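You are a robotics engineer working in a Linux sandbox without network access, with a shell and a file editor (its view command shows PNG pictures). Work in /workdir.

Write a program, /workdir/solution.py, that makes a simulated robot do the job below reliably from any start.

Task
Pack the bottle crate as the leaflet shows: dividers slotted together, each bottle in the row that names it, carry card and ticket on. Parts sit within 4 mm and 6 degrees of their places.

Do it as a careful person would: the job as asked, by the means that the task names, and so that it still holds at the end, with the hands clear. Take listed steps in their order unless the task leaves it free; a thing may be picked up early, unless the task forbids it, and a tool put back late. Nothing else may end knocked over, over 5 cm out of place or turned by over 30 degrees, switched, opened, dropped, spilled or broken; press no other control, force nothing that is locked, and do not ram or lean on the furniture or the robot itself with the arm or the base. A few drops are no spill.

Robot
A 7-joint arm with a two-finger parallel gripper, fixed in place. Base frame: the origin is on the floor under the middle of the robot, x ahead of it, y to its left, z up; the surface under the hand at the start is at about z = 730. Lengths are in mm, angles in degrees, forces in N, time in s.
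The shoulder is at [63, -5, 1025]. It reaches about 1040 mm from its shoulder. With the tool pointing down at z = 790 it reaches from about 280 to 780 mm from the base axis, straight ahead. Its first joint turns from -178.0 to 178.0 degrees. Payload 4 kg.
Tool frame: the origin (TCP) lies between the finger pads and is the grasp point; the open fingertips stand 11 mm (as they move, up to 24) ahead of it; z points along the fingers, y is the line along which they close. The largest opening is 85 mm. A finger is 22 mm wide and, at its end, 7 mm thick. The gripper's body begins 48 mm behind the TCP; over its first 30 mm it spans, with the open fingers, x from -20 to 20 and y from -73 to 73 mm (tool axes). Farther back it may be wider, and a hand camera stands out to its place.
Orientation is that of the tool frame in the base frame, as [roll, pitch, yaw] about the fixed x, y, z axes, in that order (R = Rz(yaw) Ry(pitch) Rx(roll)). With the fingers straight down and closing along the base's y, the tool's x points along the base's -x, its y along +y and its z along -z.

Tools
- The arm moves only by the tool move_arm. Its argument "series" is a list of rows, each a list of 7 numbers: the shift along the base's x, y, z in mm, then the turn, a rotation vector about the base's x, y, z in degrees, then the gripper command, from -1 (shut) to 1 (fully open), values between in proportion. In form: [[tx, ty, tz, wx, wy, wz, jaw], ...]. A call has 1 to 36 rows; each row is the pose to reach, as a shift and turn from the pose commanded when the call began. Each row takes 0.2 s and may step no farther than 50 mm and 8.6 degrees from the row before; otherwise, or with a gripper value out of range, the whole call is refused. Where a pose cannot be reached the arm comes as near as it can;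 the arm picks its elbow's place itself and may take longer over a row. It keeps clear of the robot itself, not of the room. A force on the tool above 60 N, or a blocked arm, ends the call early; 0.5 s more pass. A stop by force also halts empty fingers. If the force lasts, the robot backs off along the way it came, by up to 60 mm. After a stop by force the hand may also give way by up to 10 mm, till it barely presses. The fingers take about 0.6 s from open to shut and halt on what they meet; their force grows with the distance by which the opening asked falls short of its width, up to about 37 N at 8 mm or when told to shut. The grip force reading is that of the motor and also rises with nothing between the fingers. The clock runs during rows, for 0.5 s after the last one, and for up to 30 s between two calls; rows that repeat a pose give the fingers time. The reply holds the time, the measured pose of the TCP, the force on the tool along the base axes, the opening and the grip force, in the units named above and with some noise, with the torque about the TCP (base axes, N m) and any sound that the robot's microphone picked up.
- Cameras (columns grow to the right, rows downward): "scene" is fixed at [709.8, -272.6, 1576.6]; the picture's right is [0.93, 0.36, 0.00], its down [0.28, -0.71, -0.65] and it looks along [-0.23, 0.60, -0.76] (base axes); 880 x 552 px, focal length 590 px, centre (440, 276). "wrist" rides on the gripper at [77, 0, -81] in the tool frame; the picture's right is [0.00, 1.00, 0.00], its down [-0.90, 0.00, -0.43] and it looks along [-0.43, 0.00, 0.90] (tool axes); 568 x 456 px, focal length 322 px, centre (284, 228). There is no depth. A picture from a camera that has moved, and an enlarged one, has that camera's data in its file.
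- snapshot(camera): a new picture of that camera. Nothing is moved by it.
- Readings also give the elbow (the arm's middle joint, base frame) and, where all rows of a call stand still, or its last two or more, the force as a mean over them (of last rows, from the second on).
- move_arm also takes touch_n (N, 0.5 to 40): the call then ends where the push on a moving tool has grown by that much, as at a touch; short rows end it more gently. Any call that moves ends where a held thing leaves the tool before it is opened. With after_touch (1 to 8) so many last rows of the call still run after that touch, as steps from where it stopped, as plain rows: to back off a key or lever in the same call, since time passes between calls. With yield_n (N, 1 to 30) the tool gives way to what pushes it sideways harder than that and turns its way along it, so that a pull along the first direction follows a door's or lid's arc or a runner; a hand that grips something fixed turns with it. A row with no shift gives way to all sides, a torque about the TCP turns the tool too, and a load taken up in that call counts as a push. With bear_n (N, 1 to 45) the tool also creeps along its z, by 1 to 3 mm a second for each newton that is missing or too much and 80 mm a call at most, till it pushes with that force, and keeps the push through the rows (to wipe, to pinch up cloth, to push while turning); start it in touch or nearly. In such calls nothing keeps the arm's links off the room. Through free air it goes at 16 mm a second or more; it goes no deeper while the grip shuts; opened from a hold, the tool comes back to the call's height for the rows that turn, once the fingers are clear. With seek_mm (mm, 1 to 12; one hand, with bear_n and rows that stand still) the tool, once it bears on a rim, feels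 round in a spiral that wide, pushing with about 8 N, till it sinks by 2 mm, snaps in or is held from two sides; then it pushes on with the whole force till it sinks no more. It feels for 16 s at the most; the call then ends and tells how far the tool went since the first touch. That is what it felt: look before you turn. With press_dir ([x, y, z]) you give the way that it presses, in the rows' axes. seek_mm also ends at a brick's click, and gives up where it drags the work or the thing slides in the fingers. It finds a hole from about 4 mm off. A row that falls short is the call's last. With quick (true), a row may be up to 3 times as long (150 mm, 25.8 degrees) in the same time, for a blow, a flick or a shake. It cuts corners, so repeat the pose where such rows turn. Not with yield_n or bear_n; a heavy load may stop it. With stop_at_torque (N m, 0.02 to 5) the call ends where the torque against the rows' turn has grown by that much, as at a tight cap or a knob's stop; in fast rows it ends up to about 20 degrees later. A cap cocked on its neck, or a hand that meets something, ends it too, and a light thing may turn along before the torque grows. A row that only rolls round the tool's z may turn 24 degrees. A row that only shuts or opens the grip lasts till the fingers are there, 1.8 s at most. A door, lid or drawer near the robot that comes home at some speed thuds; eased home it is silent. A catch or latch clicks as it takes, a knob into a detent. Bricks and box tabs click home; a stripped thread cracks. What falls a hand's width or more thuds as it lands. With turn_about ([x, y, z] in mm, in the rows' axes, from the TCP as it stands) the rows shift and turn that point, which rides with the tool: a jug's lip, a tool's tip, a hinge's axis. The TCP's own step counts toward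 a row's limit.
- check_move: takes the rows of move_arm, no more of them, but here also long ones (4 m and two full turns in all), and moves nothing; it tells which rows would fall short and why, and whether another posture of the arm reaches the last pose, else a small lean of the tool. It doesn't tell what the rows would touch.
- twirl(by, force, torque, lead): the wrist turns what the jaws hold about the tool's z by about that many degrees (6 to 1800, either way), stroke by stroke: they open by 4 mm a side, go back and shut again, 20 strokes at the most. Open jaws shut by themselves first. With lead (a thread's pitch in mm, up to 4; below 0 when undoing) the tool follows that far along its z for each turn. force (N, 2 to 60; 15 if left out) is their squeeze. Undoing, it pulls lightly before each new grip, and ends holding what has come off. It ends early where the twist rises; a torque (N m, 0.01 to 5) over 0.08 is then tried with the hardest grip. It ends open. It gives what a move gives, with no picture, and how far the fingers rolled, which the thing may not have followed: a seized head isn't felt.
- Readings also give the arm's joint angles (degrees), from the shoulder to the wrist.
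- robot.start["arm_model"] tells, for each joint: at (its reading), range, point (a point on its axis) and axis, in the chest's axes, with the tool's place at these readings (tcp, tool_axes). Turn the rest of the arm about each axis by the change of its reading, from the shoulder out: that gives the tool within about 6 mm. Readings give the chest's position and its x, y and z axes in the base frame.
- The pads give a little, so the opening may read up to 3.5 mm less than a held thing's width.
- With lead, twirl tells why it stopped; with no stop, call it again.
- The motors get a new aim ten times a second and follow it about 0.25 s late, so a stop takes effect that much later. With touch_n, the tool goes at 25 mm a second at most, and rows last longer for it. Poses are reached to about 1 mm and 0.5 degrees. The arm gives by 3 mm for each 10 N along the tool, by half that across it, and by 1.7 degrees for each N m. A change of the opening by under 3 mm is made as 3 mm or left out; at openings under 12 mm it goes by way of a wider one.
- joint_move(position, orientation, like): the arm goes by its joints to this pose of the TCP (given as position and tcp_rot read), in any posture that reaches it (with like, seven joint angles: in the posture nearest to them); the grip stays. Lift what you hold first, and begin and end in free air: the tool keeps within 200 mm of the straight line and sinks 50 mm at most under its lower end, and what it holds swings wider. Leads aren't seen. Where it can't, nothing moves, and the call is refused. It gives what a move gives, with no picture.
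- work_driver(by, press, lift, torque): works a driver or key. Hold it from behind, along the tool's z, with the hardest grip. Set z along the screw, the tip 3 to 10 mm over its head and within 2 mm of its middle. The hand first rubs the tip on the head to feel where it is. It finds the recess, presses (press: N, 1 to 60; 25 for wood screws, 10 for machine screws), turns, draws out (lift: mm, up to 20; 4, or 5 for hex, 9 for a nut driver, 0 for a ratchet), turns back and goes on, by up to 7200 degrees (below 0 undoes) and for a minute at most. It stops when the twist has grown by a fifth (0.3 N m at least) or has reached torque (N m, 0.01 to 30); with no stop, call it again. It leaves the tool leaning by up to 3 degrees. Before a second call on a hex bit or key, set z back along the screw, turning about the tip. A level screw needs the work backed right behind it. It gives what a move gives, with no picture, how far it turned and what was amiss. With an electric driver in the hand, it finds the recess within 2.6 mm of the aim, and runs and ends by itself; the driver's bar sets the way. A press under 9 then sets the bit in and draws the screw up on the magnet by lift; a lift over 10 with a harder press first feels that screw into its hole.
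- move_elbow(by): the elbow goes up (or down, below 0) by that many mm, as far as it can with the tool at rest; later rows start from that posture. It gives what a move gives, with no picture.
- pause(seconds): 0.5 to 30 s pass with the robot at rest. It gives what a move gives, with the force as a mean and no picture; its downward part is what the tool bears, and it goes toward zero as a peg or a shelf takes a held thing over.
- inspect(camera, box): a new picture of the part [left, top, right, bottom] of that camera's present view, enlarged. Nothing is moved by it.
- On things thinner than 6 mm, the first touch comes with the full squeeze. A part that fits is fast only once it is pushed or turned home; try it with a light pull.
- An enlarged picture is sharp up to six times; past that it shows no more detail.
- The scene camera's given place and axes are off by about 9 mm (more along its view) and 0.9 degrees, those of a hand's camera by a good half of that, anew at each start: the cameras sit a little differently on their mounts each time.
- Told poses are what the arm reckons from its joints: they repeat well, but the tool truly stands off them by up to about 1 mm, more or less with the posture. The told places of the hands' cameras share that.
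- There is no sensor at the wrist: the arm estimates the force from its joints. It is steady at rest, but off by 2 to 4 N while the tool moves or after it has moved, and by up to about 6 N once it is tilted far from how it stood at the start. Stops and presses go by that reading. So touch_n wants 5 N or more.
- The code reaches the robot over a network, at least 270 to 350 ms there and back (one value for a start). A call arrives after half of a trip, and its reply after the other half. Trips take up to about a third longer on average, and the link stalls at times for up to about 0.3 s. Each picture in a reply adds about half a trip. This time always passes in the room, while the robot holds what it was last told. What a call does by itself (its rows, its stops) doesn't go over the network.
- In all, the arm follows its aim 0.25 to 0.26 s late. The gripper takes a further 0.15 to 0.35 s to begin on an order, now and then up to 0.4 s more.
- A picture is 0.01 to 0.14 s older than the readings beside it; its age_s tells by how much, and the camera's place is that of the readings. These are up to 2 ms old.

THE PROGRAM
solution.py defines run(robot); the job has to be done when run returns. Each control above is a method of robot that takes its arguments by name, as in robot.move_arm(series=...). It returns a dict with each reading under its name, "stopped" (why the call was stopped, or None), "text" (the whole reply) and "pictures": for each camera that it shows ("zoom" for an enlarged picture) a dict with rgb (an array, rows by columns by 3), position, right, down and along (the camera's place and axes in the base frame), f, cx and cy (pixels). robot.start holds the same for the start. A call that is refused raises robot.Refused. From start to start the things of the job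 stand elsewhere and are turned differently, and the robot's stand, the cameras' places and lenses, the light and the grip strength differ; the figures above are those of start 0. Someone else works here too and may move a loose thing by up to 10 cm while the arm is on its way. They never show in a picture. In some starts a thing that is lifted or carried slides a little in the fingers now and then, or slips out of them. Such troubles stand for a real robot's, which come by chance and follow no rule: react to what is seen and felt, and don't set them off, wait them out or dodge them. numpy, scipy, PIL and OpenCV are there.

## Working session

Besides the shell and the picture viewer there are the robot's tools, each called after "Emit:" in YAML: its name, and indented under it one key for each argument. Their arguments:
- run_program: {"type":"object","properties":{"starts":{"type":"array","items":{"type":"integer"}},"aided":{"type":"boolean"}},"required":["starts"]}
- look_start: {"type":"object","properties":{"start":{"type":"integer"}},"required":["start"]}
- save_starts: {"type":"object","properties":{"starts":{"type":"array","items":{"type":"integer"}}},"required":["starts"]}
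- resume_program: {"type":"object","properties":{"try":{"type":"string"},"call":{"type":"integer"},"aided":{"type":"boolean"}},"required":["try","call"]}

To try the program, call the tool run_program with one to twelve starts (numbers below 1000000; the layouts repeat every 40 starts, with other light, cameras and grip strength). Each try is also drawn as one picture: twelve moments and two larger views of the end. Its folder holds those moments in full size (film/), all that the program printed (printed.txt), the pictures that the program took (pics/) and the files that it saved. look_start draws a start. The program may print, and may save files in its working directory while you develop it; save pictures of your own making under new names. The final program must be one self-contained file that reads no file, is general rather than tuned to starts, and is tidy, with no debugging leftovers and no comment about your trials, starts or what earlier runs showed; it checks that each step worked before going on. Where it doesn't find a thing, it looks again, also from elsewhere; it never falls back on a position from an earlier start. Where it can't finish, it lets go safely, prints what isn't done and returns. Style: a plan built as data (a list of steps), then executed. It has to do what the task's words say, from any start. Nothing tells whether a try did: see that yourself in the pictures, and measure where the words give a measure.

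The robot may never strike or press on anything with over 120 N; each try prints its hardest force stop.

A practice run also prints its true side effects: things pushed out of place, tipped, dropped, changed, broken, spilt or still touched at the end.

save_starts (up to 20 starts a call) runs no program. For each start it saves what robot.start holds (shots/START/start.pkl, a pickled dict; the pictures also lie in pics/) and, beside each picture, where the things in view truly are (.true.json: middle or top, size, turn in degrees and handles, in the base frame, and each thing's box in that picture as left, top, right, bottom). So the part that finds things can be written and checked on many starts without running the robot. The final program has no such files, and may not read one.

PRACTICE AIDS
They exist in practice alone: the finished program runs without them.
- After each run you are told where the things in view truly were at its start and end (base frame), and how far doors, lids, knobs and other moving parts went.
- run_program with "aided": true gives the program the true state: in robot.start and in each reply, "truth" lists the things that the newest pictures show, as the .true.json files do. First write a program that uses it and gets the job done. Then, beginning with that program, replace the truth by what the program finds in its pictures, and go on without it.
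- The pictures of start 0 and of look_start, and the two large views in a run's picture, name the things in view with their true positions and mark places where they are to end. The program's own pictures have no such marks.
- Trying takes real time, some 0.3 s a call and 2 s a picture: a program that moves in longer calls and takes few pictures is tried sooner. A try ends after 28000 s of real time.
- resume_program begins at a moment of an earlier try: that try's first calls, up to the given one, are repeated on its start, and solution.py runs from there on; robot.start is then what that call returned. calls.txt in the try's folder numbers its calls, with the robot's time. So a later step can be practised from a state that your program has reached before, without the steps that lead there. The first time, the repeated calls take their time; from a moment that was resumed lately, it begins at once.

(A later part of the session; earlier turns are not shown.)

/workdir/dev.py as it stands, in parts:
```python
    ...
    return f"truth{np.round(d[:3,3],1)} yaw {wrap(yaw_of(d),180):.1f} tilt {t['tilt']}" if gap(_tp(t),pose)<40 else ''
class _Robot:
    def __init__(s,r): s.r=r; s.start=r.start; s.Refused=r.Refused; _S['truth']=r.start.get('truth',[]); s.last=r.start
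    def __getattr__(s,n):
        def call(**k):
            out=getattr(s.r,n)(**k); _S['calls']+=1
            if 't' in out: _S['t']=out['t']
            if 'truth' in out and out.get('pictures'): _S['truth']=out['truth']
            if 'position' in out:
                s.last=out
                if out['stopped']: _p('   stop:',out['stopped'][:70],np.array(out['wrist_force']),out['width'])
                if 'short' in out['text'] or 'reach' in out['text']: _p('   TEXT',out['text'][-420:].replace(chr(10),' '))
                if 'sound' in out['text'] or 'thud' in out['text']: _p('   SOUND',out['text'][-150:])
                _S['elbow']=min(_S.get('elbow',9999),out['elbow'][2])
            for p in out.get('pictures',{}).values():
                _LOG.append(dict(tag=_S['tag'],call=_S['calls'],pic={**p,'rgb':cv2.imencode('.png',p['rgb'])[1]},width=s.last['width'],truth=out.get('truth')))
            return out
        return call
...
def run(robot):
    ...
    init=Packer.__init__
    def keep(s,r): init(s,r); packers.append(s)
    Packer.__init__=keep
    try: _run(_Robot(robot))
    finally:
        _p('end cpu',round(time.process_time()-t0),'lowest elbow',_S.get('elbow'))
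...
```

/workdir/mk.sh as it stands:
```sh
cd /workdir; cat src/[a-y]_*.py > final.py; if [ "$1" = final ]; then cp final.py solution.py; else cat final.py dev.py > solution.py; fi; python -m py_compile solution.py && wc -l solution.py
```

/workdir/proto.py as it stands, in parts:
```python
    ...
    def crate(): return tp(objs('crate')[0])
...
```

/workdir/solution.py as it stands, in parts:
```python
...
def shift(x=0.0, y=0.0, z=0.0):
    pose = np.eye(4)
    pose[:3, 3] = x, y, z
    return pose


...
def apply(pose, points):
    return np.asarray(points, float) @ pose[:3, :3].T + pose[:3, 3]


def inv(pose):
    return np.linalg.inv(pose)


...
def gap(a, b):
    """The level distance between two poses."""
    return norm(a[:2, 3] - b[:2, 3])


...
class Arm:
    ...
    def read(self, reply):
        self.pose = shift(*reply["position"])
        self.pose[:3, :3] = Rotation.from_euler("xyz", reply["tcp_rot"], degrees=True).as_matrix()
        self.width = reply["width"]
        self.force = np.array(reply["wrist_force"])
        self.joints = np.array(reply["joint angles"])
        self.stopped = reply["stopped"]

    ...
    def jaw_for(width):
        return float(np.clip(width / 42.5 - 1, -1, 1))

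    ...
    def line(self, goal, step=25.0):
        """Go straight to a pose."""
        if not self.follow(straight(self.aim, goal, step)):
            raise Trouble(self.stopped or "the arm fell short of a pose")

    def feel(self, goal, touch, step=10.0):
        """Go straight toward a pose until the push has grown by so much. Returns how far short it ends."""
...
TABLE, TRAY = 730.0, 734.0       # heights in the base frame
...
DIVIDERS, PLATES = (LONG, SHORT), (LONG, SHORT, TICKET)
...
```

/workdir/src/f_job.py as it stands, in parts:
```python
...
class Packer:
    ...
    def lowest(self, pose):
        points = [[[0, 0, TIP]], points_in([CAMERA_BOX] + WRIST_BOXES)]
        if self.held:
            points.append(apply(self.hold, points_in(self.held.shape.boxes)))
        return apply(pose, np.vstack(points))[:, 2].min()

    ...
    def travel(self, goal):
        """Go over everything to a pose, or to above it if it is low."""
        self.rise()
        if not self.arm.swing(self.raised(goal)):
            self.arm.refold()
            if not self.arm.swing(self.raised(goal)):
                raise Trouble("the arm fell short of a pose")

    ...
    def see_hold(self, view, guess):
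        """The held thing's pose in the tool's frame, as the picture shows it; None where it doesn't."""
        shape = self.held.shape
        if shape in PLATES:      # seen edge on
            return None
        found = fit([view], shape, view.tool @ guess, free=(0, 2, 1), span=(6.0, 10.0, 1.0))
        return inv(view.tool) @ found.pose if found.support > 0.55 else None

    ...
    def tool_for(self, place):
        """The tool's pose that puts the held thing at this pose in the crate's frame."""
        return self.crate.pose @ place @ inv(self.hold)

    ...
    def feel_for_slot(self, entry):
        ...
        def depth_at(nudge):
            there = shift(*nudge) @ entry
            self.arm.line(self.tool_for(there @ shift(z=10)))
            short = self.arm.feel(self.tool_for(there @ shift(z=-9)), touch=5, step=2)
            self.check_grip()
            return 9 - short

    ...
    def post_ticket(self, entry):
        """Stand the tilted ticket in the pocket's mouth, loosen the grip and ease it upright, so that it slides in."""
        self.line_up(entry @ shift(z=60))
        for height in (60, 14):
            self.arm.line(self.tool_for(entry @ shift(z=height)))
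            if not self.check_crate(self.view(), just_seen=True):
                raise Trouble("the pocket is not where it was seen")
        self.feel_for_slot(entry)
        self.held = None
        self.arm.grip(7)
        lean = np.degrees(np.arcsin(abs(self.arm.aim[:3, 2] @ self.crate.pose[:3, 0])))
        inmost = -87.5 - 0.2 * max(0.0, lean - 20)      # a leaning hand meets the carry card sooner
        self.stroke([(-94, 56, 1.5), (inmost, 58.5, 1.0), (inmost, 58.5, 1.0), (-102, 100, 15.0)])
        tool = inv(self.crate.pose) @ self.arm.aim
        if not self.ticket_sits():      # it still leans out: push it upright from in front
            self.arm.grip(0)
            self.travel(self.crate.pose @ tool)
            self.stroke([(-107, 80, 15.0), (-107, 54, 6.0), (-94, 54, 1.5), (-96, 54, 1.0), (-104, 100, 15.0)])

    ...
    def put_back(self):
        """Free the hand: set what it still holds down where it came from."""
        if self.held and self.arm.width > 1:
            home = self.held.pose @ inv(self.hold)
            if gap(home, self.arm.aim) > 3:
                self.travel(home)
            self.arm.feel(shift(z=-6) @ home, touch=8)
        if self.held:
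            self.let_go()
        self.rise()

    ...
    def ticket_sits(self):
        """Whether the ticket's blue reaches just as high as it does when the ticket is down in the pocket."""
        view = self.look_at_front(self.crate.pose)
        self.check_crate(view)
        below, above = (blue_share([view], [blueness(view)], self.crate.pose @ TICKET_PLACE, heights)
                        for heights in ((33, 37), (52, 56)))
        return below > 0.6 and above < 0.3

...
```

```bash
cd /workdir && python - <<'E'
p='src/f_job.py'; s=open(p).read()
s=s.replace('''        if self.held and self.arm.width > 1:
            home = self.held.pose @ inv(self.hold)
            if gap(home, self.arm.aim) > 3:
                self.travel(home)
            self.arm.feel(shift(z=-6) @ home, touch=8)
        if self.held:
''','''        for nudge in (0, 1.5, -1.5, 0) if self.held and self.arm.width > 1 else ():
            home = self.held.pose @ shift(y=nudge) @ inv(self.hold)
            if nudge or gap(home, self.arm.aim) > 1:
                self.travel(home)
            if self.arm.feel(shift(z=-2) @ home, touch=8) < 17 or self.held.shape not in PLATES:
                break      # else the plate stands on its clips, not in them
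        if self.held:
''')
s=s.replace("return below > 0.6 and above < 0.3","return below > 0.35 and above < 0.35 * below")
s=s.replace("for height in (60, 14):","for height in (60, 16):")
s=s.replace("self.arm.line(self.tool_for(there @ shift(z=10)))","self.arm.line(self.tool_for(there @ shift(z=14)))")
s=s.replace("free=(0, 2, 1), span=(6.0, 10.0, 1.0))","free=(0, 2, 1), span=(6.0, 16.0, 1.0))")
open(p,'w').write(s)
s=open('dev.py').read()
s=s.replace('''            out=getattr(s.r,n)(**k); _S['calls']+=1
''','''            out=_maybe_drop(s.r,k) if n=='move_arm' and _DROPS else None
            out=out or getattr(s.r,n)(**k); _S['calls']+=1
''')
s=s.replace("class _Robot:",'''_DROPS={}; _NDROPS=0
def _maybe_drop(r,k):
    p=_S['packer']; i=len(p.done)
    if i not in _DROPS or not p.held or p.lowest(p.arm.aim)<TRAY+15: return
    rows=k['series']
    if _DROPS[i]>=len(rows): _DROPS[i]-=len(rows); return
    j=_DROPS.pop(i); jaw=p.arm.jaw_for(p.arm.width+7)
    rows=[row[:6]+[jaw if m>=j-2 else row[6]] for m,row in enumerate(rows[:j+2])]
    r.move_arm(series=rows+rows[-1:]*3); out=r.move_arm(series=[[0]*6+[-1]]*4)
    out['stopped']=f'TEST DROP at {np.round(out["position"]).tolist()} crate frame {apply(inv(p.crate.pose),out["position"]).round().tolist()}'; return out
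class _Robot:''')
s=s.replace("def keep(s,r): init(s,r); packers.append(s)","""def keep(s,r):
        init(s,r); packers.append(s); _S['packer']=s
        g=np.random.default_rng(int(r.start['pictures']['wrist']['rgb'].sum()))
        for i in g.choice(_POOL,_NDROPS,replace=False): _DROPS[int(i)]=int(g.integers(1,24))""")
s=s.replace("_DROPS={}; _NDROPS=0","_DROPS={}; _NDROPS=0; _POOL=list(range(19))")
s=s.replace("out['stopped'][:70]","out['stopped'][:90]")
open('dev.py','w').write(s)
E
sh mk.sh; echo "_NDROPS=3; _POOL=list(range(5,19))" >> solution.py
```

```text
1535 solution.py
```

Emit:
run_program:
  starts: [42,45,51,52,55,56,58,59]
  aided: true

```text
start 42: the program ran to its end; ended at 1312 s after 599 calls; force stops 0; side effects: none; picture: runs/025_start42/film.png
truly, at the start (base frame, mm): bottle crate middle [325.0, 361.0, 780.0], turned -50.0 degrees; short divider middle [-20.0, 485.0, 767.0], turned -47.0 degrees; short divider middle [5.0, 508.0, 767.0], turned -47.0 degrees; short divider middle [30.0, 531.0, 767.0], turned -47.0 degrees; long divider middle [86.0, 522.0, 767.0], turned -47.0 degrees; long divider middle [111.0, 545.0, 767.0], turned -47.0 degrees; carry card middle [188.0, 617.0, 765.0], turned -47.0 degrees; round ticket middle [101.0, 406.0, 756.0], turned -47.0 degrees; small olive oil bottle middle [601.0, 156.0, 792.0], turned -146.0 degrees; small olive oil bottle middle [548.0, -17.0, 792.0], turned 29.0 degrees; small olive oil bottle middle [597.0, 272.0, 792.0], turned -72.0 degrees; small vinegar bottle middle [544.0, 99.0, 792.0], turned 103.0 degrees; small vinegar bottle middle [428.0, 103.0, 792.0], turned -45.0 degrees; small vinegar bottle middle [718.0, 152.0, 792.0], turned 2.0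 degrees; small date syrup bottle middle [605.0, 39.0, 792.0], turned 140.0 degrees; small date syrup bottle middle [661.0, 96.0, 792.0], turned -109.0 degrees
truly, at the end (base frame, mm): bottle crate middle [325.0, 361.0, 780.0], turned -50.0 degrees; short divider middle [329.0, 363.0, 769.0], turned -140.0 degrees; short divider middle [296.0, 401.0, 769.0], turned -141.0 degrees; short divider middle [361.0, 325.0, 769.0], turned -141.0 degrees; long divider middle [348.0, 379.0, 769.0], turned -50.0 degrees; long divider middle [310.0, 347.0, 769.0], turned -50.0 degrees; carry card middle [188.0, 617.0, 765.0], turned -47.0 degrees; small olive oil bottle middle [280.0, 420.0, 794.0], turned 166.0 degrees; small olive oil bottle middle [321.0, 451.0, 794.0], turned 56.0 degrees; small olive oil bottle middle [242.0, 388.0, 794.0], turned 28.0 degrees; small vinegar bottle middle [351.0, 414.0, 794.0], turned -143.0 degrees; small vinegar bottle middle [461.0, 511.0, 752.0], turned 36.0 degrees; small vinegar bottle middle [315.0, 381.0, 794.0], turned 118.0 degrees; small date syrup bottle middle [605.0, 39.0, 792.0], turned 140.0 degrees; small date syrup bottle middle [661.0, 96.0, 792.0], turned -109.0 degrees; small date syrup bottle middle [658.0, 212.0, 792.0], turned -35.0 degrees
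olive oil: TEST DROP at [390.0, 318.0, 995.0] crate frame [74.0, 18.0, 265.0]
olive oil: TEST DROP at [601.0, 156.0, 949.0] crate frame [334.0, 75.0, 219.0]
vinegar: it does not go in
vinegar: it does not go in
vinegar: it does not go in
vinegar: it was not found
vinegar: there is no room to stand it up
vinegar: there is no room to stand it up
vinegar: there is no room to stand it up
vinegar: there is no room to stand it up
Giving up: there is no room to stand it up. Not done: vinegar, date syrup, date syrup, date syrup, rose water, rose water, rose water, carry card, ticket.

start 45: the program ran to its end; ended at 1070 s after 474 calls; force stops 0; side effects: none; picture: runs/025_start45/film.png
truly, at the start (base frame, mm): bottle crate middle [263.0, 433.0, 780.0], turned -51.0 degrees; short divider middle [-112.0, 571.0, 767.0], turned -43.0 degrees; short divider middle [-89.0, 596.0, 767.0], turned -43.0 degrees; short divider middle [-66.0, 621.0, 767.0], turned -43.0 degrees; long divider middle [-10.0, 615.0, 767.0], turned -43.0 degrees; long divider middle [14.0, 640.0, 767.0], turned -43.0 degrees; carry card middle [86.0, 717.0, 765.0], turned -43.0 degrees; round ticket middle [14.0, 500.0, 756.0], turned -43.0 degrees; small olive oil bottle middle [495.0, 262.0, 792.0], turned -146.0 degrees; small olive oil bottle middle [442.0, 88.0, 792.0], turned 29.0 degrees; small olive oil bottle middle [491.0, 378.0, 792.0], turned -72.0 degrees; small vinegar bottle middle [438.0, 205.0, 792.0], turned 103.0 degrees; small vinegar bottle middle [322.0, 209.0, 792.0], turned -45.0 degrees; small vinegar bottle middle [612.0, 258.0, 792.0], turned 2.0 degrees; small date syrup bottle middle [499.0, 145.0, 792.0], turned 140.0 degrees; small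 date syrup bottle middle [555.0, 202.0, 792.0], turned -109.0 degrees
truly, at the end (base frame, mm): bottle crate middle [261.0, 432.0, 780.0], turned -50.0 degrees; short divider middle [264.0, 435.0, 769.0], turned -140.0 degrees; short divider middle [232.0, 473.0, 769.0], turned -141.0 degrees; short divider middle [295.0, 396.0, 769.0], turned -140.0 degrees; long divider middle [283.0, 451.0, 769.0], turned -50.0 degrees; long divider middle [244.0, 419.0, 769.0], turned -50.0 degrees; carry card middle [86.0, 717.0, 765.0], turned -43.0 degrees; round ticket middle [14.0, 500.0, 756.0], turned -43.0 degrees; small olive oil bottle middle [215.0, 492.0, 794.0], turned -61.0 degrees; small olive oil bottle middle [254.0, 524.0, 794.0], turned 143.0 degrees; small olive oil bottle middle [177.0, 461.0, 794.0], turned 9.0 degrees; small vinegar bottle middle [248.0, 454.0, 794.0], turned -157.0 degrees; small vinegar bottle middle [287.0, 486.0, 794.0], turned 40.0 degrees; small vinegar bottle middle [209.0, 423.0, 794.0], turned 98.0 degrees; small date syrup bottle middle [318.0, 447.0, 794.0], turned -123.0 degrees; small date syrup bottle middle [328.0, 318.0, 754.0], turned 130.0 degrees
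olive oil: stopped in row 6: the held thing left the tool; the commanded pose is now the measured one
olive oil: stopped in row 6: the held thing left the tool; the commanded pose is now the measured one
vinegar: TEST DROP at [286.0, 485.0, 995.0] crate frame [-25.0, 50.0, 265.0]
date syrup: TEST DROP at [364.0, 349.0, 995.0] crate frame [130.0, 24.0, 265.0]
date syrup: it was not found
date syrup: it was not found
date syrup: it was not found
date syrup: it was not found
date syrup: it was not found
Giving up: it was not found. Not done: date syrup, rose water, rose water, rose water, carry card, ticket.

start 51: the program ran to its end; ended at 906 s after 404 calls; force stops 0; side effects: none; picture: runs/025_start51/film.png
truly, at the start (base frame, mm): bottle crate middle [340.0, 506.0, 780.0], turned -47.0 degrees; short divider middle [-2.0, 606.0, 767.0], turned -40.0 degrees; short divider middle [20.0, 632.0, 767.0], turned -40.0 degrees; short divider middle [42.0, 658.0, 767.0], turned -40.0 degrees; long divider middle [98.0, 655.0, 767.0], turned -40.0 degrees; long divider middle [120.0, 681.0, 767.0], turned -40.0 degrees; carry card middle [188.0, 762.0, 765.0], turned -40.0 degrees; round ticket middle [127.0, 542.0, 756.0], turned -40.0 degrees; small olive oil bottle middle [601.0, 297.0, 792.0], turned -146.0 degrees; small olive oil bottle middle [548.0, 124.0, 792.0], turned 29.0 degrees; small olive oil bottle middle [597.0, 414.0, 792.0], turned -72.0 degrees; small vinegar bottle middle [544.0, 241.0, 792.0], turned 103.0 degrees; small vinegar bottle middle [428.0, 244.0, 792.0], turned -45.0 degrees; small vinegar bottle middle [718.0, 294.0, 792.0], turned 2.0 degrees; small date syrup bottle middle [605.0, 181.0, 792.0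], turned 140.0 degrees; small date syrup bottle middle [661.0, 237.0, 792.0], turned -109.0 degrees
truly, at the end (base frame, mm): bottle crate middle [340.0, 507.0, 780.0], turned -47.0 degrees; short divider middle [344.0, 510.0, 769.0], turned -138.0 degrees; short divider middle [309.0, 546.0, 769.0], turned -137.0 degrees; short divider middle [378.0, 474.0, 769.0], turned -137.0 degrees; long divider middle [362.0, 527.0, 769.0], turned -47.0 degrees; long divider middle [325.0, 493.0, 769.0], turned -47.0 degrees; carry card middle [189.0, 763.0, 765.0], turned -40.0 degrees; round ticket middle [127.0, 542.0, 756.0], turned -40.0 degrees; small olive oil bottle middle [293.0, 563.0, 794.0], turned -42.0 degrees; small olive oil bottle middle [330.0, 599.0, 794.0], turned 147.0 degrees; small olive oil bottle middle [257.0, 530.0, 794.0], turned 16.0 degrees; small vinegar bottle middle [365.0, 562.0, 794.0], turned -155.0 degrees; small vinegar bottle middle [265.0, 472.0, 810.0], turned 161.0 degrees; small vinegar bottle middle [328.0, 528.0, 794.0], turned 105.0 degrees; small date syrup bottle middle [605.0, 181.0, 792.0], turned 140.0 degrees; small date syrup bottle middle [661.0, 237.0, 792.0], turned -109.0 degrees
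vinegar: TEST DROP at [363.0, 563.0, 995.0] crate frame [-25.0, 50.0, 265.0]
vinegar: it does not go in
vinegar: it was not found
vinegar: it was not found
vinegar: it was not found
vinegar: it was not found
vinegar: it was not found
Giving up: it was not found. Not done: vinegar, date syrup, date syrup, date syrup, rose water, rose water, rose water, carry card, ticket.

start 52: the program ran to its end; ended at 1137 s after 531 calls; force stops 0; side effects: none; picture: runs/025_start52/film.png
truly, at the start (base frame, mm): bottle crate middle [410.0, 385.0, 780.0], turned -45.0 degrees; short divider middle [42.0, 489.0, 767.0], turned -43.0 degrees; short divider middle [65.0, 514.0, 767.0], turned -43.0 degrees; short divider middle [89.0, 539.0, 767.0], turned -43.0 degrees; long divider middle [145.0, 532.0, 767.0], turned -43.0 degrees; long divider middle [168.0, 557.0, 767.0], turned -43.0 degrees; carry card middle [241.0, 634.0, 765.0], turned -43.0 degrees; round ticket middle [167.0, 418.0, 756.0], turned -43.0 degrees; small olive oil bottle middle [636.0, 191.0, 792.0], turned -146.0 degrees; small olive oil bottle middle [583.0, 18.0, 792.0], turned 29.0 degrees; small olive oil bottle middle [633.0, 308.0, 792.0], turned -72.0 degrees; small vinegar bottle middle [580.0, 134.0, 792.0], turned 103.0 degrees; small vinegar bottle middle [463.0, 138.0, 792.0], turned -45.0 degrees; small vinegar bottle middle [753.0, 187.0, 792.0], turned 2.0 degrees; small date syrup bottle middle [640.0, 74.0, 792.0], turned 140.0 degrees; small date syrup bottle middle [697.0, 131.0, 792.0], turned -109.0 degrees
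truly, at the end (base frame, mm): bottle crate middle [410.0, 385.0, 780.0], turned -45.0 degrees; short divider middle [413.0, 389.0, 769.0], turned -135.0 degrees; short divider middle [377.0, 423.0, 769.0], turned -135.0 degrees; short divider middle [449.0, 353.0, 769.0], turned -135.0 degrees; long divider middle [431.0, 406.0, 769.0], turned -45.0 degrees; long divider middle [396.0, 370.0, 769.0], turned -45.0 degrees; carry card middle [241.0, 634.0, 765.0], turned -43.0 degrees; round ticket middle [167.0, 417.0, 756.0], turned -43.0 degrees; small olive oil bottle middle [359.0, 443.0, 794.0], turned -38.0 degrees; small olive oil bottle middle [395.0, 477.0, 794.0], turned 149.0 degrees; small olive oil bottle middle [324.0, 406.0, 794.0], turned 33.0 degrees; small vinegar bottle middle [429.0, 441.0, 794.0], turned 58.0 degrees; small vinegar bottle middle [414.0, 397.0, 825.0], turned 46.0 degrees; small vinegar bottle middle [751.0, 189.0, 792.0], turned 1.0 degrees; small date syrup bottle middle [640.0, 74.0, 792.0], turned 140.0 degrees; small date syrup bottle middle [696.0, 131.0, 792.0], turned -109.0 degrees
vinegar: TEST DROP at [435.0, 420.0, 995.0] crate frame [-6.0, 38.0, 265.0]
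vinegar: it does not go in
vinegar: it does not go in
vinegar: it does not go in
vinegar: it does not go in
vinegar: it does not go in
Giving up: it does not go in. Not done: vinegar, vinegar, date syrup, date syrup, date syrup, rose water, rose water, rose water, carry card, ticket.

start 55: the program ran to its end; ended at 738 s after 322 calls; force stops 0; side effects: none; picture: runs/025_start55/film.png
truly, at the start (base frame, mm): bottle crate middle [430.0, -23.0, 780.0], turned -83.0 degrees; short divider middle [274.0, 378.0, 767.0], turned -91.0 degrees; short divider middle [308.0, 377.0, 767.0], turned -91.0 degrees; short divider middle [342.0, 377.0, 767.0], turned -91.0 degrees; long divider middle [376.0, 331.0, 767.0], turned -91.0 degrees; long divider middle [410.0, 331.0, 767.0], turned -91.0 degrees; carry card middle [516.0, 329.0, 765.0], turned -91.0 degrees; round ticket middle [306.0, 237.0, 756.0], turned -91.0 degrees; small olive oil bottle middle [485.0, -315.0, 792.0], turned 169.0 degrees; small olive oil bottle middle [325.0, -400.0, 792.0], turned -16.0 degrees; small olive oil bottle middle [565.0, -230.0, 792.0], turned -117.0 degrees; small vinegar bottle middle [405.0, -315.0, 792.0], turned 58.0 degrees; small vinegar bottle middle [325.0, -230.0, 792.0], turned -90.0 degrees; small vinegar bottle middle [565.0, -400.0, 792.0], turned -43.0 degrees; small date syrup bottle middle [405.0, -400.0, 792.0], turned 95.0 degrees; small date syrup bottle middle [485.0, -400.0, 792.0], turned -154.0 degrees
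truly, at the end (base frame, mm): bottle crate middle [429.0, -23.0, 780.0], turned -83.0 degrees; short divider middle [433.0, -22.0, 769.0], turned -173.0 degrees; short divider middle [426.0, 27.0, 769.0], turned -173.0 degrees; short divider middle [439.0, -72.0, 769.0], turned -173.0 degrees; long divider middle [458.0, -20.0, 769.0], turned -83.0 degrees; long divider middle [408.0, -26.0, 769.0], turned -83.0 degrees; carry card middle [515.0, 329.0, 765.0], turned -91.0 degrees; round ticket middle [306.0, 237.0, 756.0], turned -91.0 degrees; small olive oil bottle middle [421.0, 62.0, 847.0], turned -105.0 degrees; small olive oil bottle middle [473.0, 60.0, 794.0], turned 81.0 degrees; small olive oil bottle middle [564.0, -233.0, 756.0], turned 165.0 degrees; small vinegar bottle middle [405.0, -315.0, 792.0], turned 58.0 degrees; small vinegar bottle middle [325.0, -230.0, 792.0], turned -90.0 degrees; small vinegar bottle middle [561.0, -404.0, 792.0], turned -45.0 degrees; small date syrup bottle middle [405.0, -400.0, 792.0], turned 95.0 degrees; small date syrup bottle middle [485.0, -400.0, 792.0], turned -154.0 degrees
olive oil: TEST DROP at [424.0, 53.0, 995.0] crate frame [-75.0, 0.0, 265.0]
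olive oil: it does not go in
olive oil: it is not where it was seen
olive oil: there is no room to stand it up
olive oil: there is no room to stand it up
Giving up: there is no room to stand it up. Not done: olive oil, olive oil, vinegar, vinegar, vinegar, date syrup, date syrup, date syrup, rose water, rose water, rose water, carry card, ticket.

start 56: the program ran to its end; ended at 647 s after 284 calls; force stops 0; side effects: none; picture: runs/025_start56/film.png
truly, at the start (base frame, mm): bottle crate middle [346.0, 384.0, 780.0], turned -41.0 degrees; short divider middle [-65.0, 525.0, 767.0], turned -46.0 degrees; short divider middle [-40.0, 548.0, 767.0], turned -46.0 degrees; short divider middle [-16.0, 572.0, 767.0], turned -46.0 degrees; long divider middle [40.0, 563.0, 767.0], turned -46.0 degrees; long divider middle [64.0, 587.0, 767.0], turned -46.0 degrees; carry card middle [140.0, 660.0, 765.0], turned -46.0 degrees; round ticket middle [57.0, 448.0, 756.0], turned -46.0 degrees; small olive oil bottle middle [566.0, 191.0, 792.0], turned -146.0 degrees; small olive oil bottle middle [513.0, 18.0, 792.0], turned 29.0 degrees; small olive oil bottle middle [562.0, 308.0, 792.0], turned -72.0 degrees; small vinegar bottle middle [509.0, 135.0, 792.0], turned 103.0 degrees; small vinegar bottle middle [392.0, 138.0, 792.0], turned -45.0 degrees; small vinegar bottle middle [682.0, 188.0, 792.0], turned 2.0 degrees; small date syrup bottle middle [569.0, 74.0, 792.0], turned 140.0 degrees; small date syrup bottle middle [626.0, 131.0, 792.0], turned -109.0 degrees
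truly, at the end (base frame, mm): bottle crate middle [345.0, 383.0, 780.0], turned -41.0 degrees; short divider middle [348.0, 386.0, 769.0], turned -131.0 degrees; short divider middle [310.0, 419.0, 769.0], turned -131.0 degrees; short divider middle [386.0, 354.0, 769.0], turned -130.0 degrees; long divider middle [364.0, 405.0, 769.0], turned -40.0 degrees; long divider middle [332.0, 368.0, 769.0], turned -40.0 degrees; carry card middle [140.0, 660.0, 765.0], turned -46.0 degrees; round ticket middle [57.0, 447.0, 756.0], turned -46.0 degrees; small olive oil bottle middle [323.0, 473.0, 794.0], turned 174.0 degrees; small olive oil bottle middle [333.0, 328.0, 820.0], turned 60.0 degrees; small olive oil bottle middle [292.0, 434.0, 794.0], turned 23.0 degrees; small vinegar bottle middle [509.0, 135.0, 792.0], turned 103.0 degrees; small vinegar bottle middle [392.0, 138.0, 792.0], turned -45.0 degrees; small vinegar bottle middle [682.0, 188.0, 792.0], turned 2.0 degrees; small date syrup bottle middle [569.0, 74.0, 792.0], turned 140.0 degrees; small date syrup bottle middle [626.0, 131.0, 792.0], turned -109.0 degrees
olive oil: TEST DROP at [370.0, 385.0, 995.0] crate frame [18.0, 14.0, 265.0]
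olive oil: it was not found
olive oil: it was not found
olive oil: it was not found
olive oil: it was not found
olive oil: it was not found
Giving up: it was not found. Not done: olive oil, vinegar, vinegar, vinegar, date syrup, date syrup, date syrup, rose water, rose water, rose water, carry card, ticket.

start 58: the program ran to its end; ended at 1097 s after 513 calls; force stops 0; side effects: none; picture: runs/025_start58/film.png
truly, at the start (base frame, mm): bottle crate middle [448.0, 399.0, 780.0], turned -54.0 degrees; short divider middle [78.0, 535.0, 767.0], turned -43.0 degrees; short divider middle [101.0, 560.0, 767.0], turned -43.0 degrees; short divider middle [124.0, 585.0, 767.0], turned -43.0 degrees; long divider middle [180.0, 579.0, 767.0], turned -43.0 degrees; long divider middle [204.0, 604.0, 767.0], turned -43.0 degrees; carry card middle [276.0, 681.0, 765.0], turned -43.0 degrees; round ticket middle [203.0, 464.0, 756.0], turned -43.0 degrees; small olive oil bottle middle [672.0, 227.0, 792.0], turned -146.0 degrees; small olive oil bottle middle [619.0, 53.0, 792.0], turned 29.0 degrees; small olive oil bottle middle [668.0, 343.0, 792.0], turned -72.0 degrees; small vinegar bottle middle [615.0, 170.0, 792.0], turned 103.0 degrees; small vinegar bottle middle [498.0, 173.0, 792.0], turned -45.0 degrees; small vinegar bottle middle [788.0, 223.0, 792.0], turned 2.0 degrees; small date syrup bottle middle [675.0, 110.0, 792.0], turned 140.0 degrees; small date syrup bottle middle [732.0, 166.0, 792.0], turned -109.0 degrees
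truly, at the end (base frame, mm): bottle crate middle [448.0, 400.0, 780.0], turned -54.0 degrees; short divider middle [452.0, 402.0, 769.0], turned -145.0 degrees; short divider middle [423.0, 442.0, 769.0], turned -145.0 degrees; short divider middle [480.0, 360.0, 769.0], turned -144.0 degrees; long divider middle [472.0, 416.0, 769.0], turned -54.0 degrees; long divider middle [431.0, 387.0, 769.0], turned -54.0 degrees; carry card middle [276.0, 681.0, 765.0], turned -43.0 degrees; round ticket middle [203.0, 464.0, 756.0], turned -43.0 degrees; small olive oil bottle middle [408.0, 463.0, 794.0], turned -50.0 degrees; small olive oil bottle middle [449.0, 492.0, 794.0], turned 140.0 degrees; small olive oil bottle middle [368.0, 434.0, 794.0], turned 23.0 degrees; small vinegar bottle middle [437.0, 422.0, 794.0], turned -162.0 degrees; small vinegar bottle middle [479.0, 452.0, 794.0], turned 51.0 degrees; small vinegar bottle middle [396.0, 394.0, 794.0], turned 97.0 degrees; small date syrup bottle middle [507.0, 411.0, 794.0], turned -111.0 degrees; small date syrup bottle middle [477.0, 374.0, 823.0], turned 16.0 degrees
date syrup: TEST DROP at [482.0, 368.0, 995.0] crate frame [46.0, 5.0, 265.0]
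date syrup: it does not go in
date syrup: it does not go in
date syrup: it does not go in
date syrup: it does not go in
Giving up: it does not go in. Not done: date syrup, date syrup, rose water, rose water, rose water, carry card, ticket.

start 59: the program ran to its end; ended at 737 s after 334 calls; force stops 0; side effects: none; picture: runs/025_start59/film.png
truly, at the start (base frame, mm): bottle crate middle [354.0, 436.0, 780.0], turned -41.0 degrees; short divider middle [-37.0, 574.0, 767.0], turned -41.0 degrees; short divider middle [-15.0, 600.0, 767.0], turned -41.0 degrees; short divider middle [8.0, 625.0, 767.0], turned -41.0 degrees; long divider middle [64.0, 622.0, 767.0], turned -41.0 degrees; long divider middle [86.0, 647.0, 767.0], turned -41.0 degrees; carry card middle [156.0, 727.0, 765.0], turned -41.0 degrees; round ticket middle [91.0, 508.0, 756.0], turned -41.0 degrees; small olive oil bottle middle [566.0, 262.0, 792.0], turned -146.0 degrees; small olive oil bottle middle [513.0, 89.0, 792.0], turned 29.0 degrees; small olive oil bottle middle [562.0, 379.0, 792.0], turned -72.0 degrees; small vinegar bottle middle [509.0, 205.0, 792.0], turned 103.0 degrees; small vinegar bottle middle [392.0, 209.0, 792.0], turned -45.0 degrees; small vinegar bottle middle [682.0, 258.0, 792.0], turned 2.0 degrees; small date syrup bottle middle [569.0, 145.0, 792.0], turned 140.0 degrees; small date syrup bottle middle [626.0, 202.0, 792.0], turned -109.0 degrees
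truly, at the end (base frame, mm): bottle crate middle [355.0, 437.0, 780.0], turned -41.0 degrees; short divider middle [359.0, 441.0, 769.0], turned -131.0 degrees; short divider middle [321.0, 472.0, 769.0], turned -131.0 degrees; short divider middle [396.0, 408.0, 769.0], turned -131.0 degrees; long divider middle [375.0, 459.0, 769.0], turned -40.0 degrees; long divider middle [342.0, 421.0, 769.0], turned -41.0 degrees; carry card middle [156.0, 728.0, 765.0], turned -41.0 degrees; small olive oil bottle middle [302.0, 489.0, 794.0], turned -32.0 degrees; small olive oil bottle middle [335.0, 526.0, 794.0], turned 153.0 degrees; small olive oil bottle middle [270.0, 451.0, 794.0], turned 22.0 degrees; small vinegar bottle middle [340.0, 456.0, 794.0], turned -147.0 degrees; small vinegar bottle middle [373.0, 493.0, 794.0], turned 50.0 degrees; small vinegar bottle middle [640.0, 274.0, 792.0], turned 28.0 degrees; small date syrup bottle middle [569.0, 145.0, 792.0], turned 140.0 degrees; small date syrup bottle middle [626.0, 202.0, 792.0], turned -109.0 degrees; small date syrup bottle middle [621.0, 322.0, 794.0], turned -35.0 degrees
vinegar: TEST DROP at [629.0, 290.0, 995.0] crate frame [302.0, 61.0, 265.0]
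vinegar: it was not found
vinegar: it was not found
vinegar: it was not found
vinegar: it was not found
Giving up: it was not found. Not done: vinegar, date syrup, date syrup, date syrup, rose water, rose water, rose water, carry card, ticket.
```

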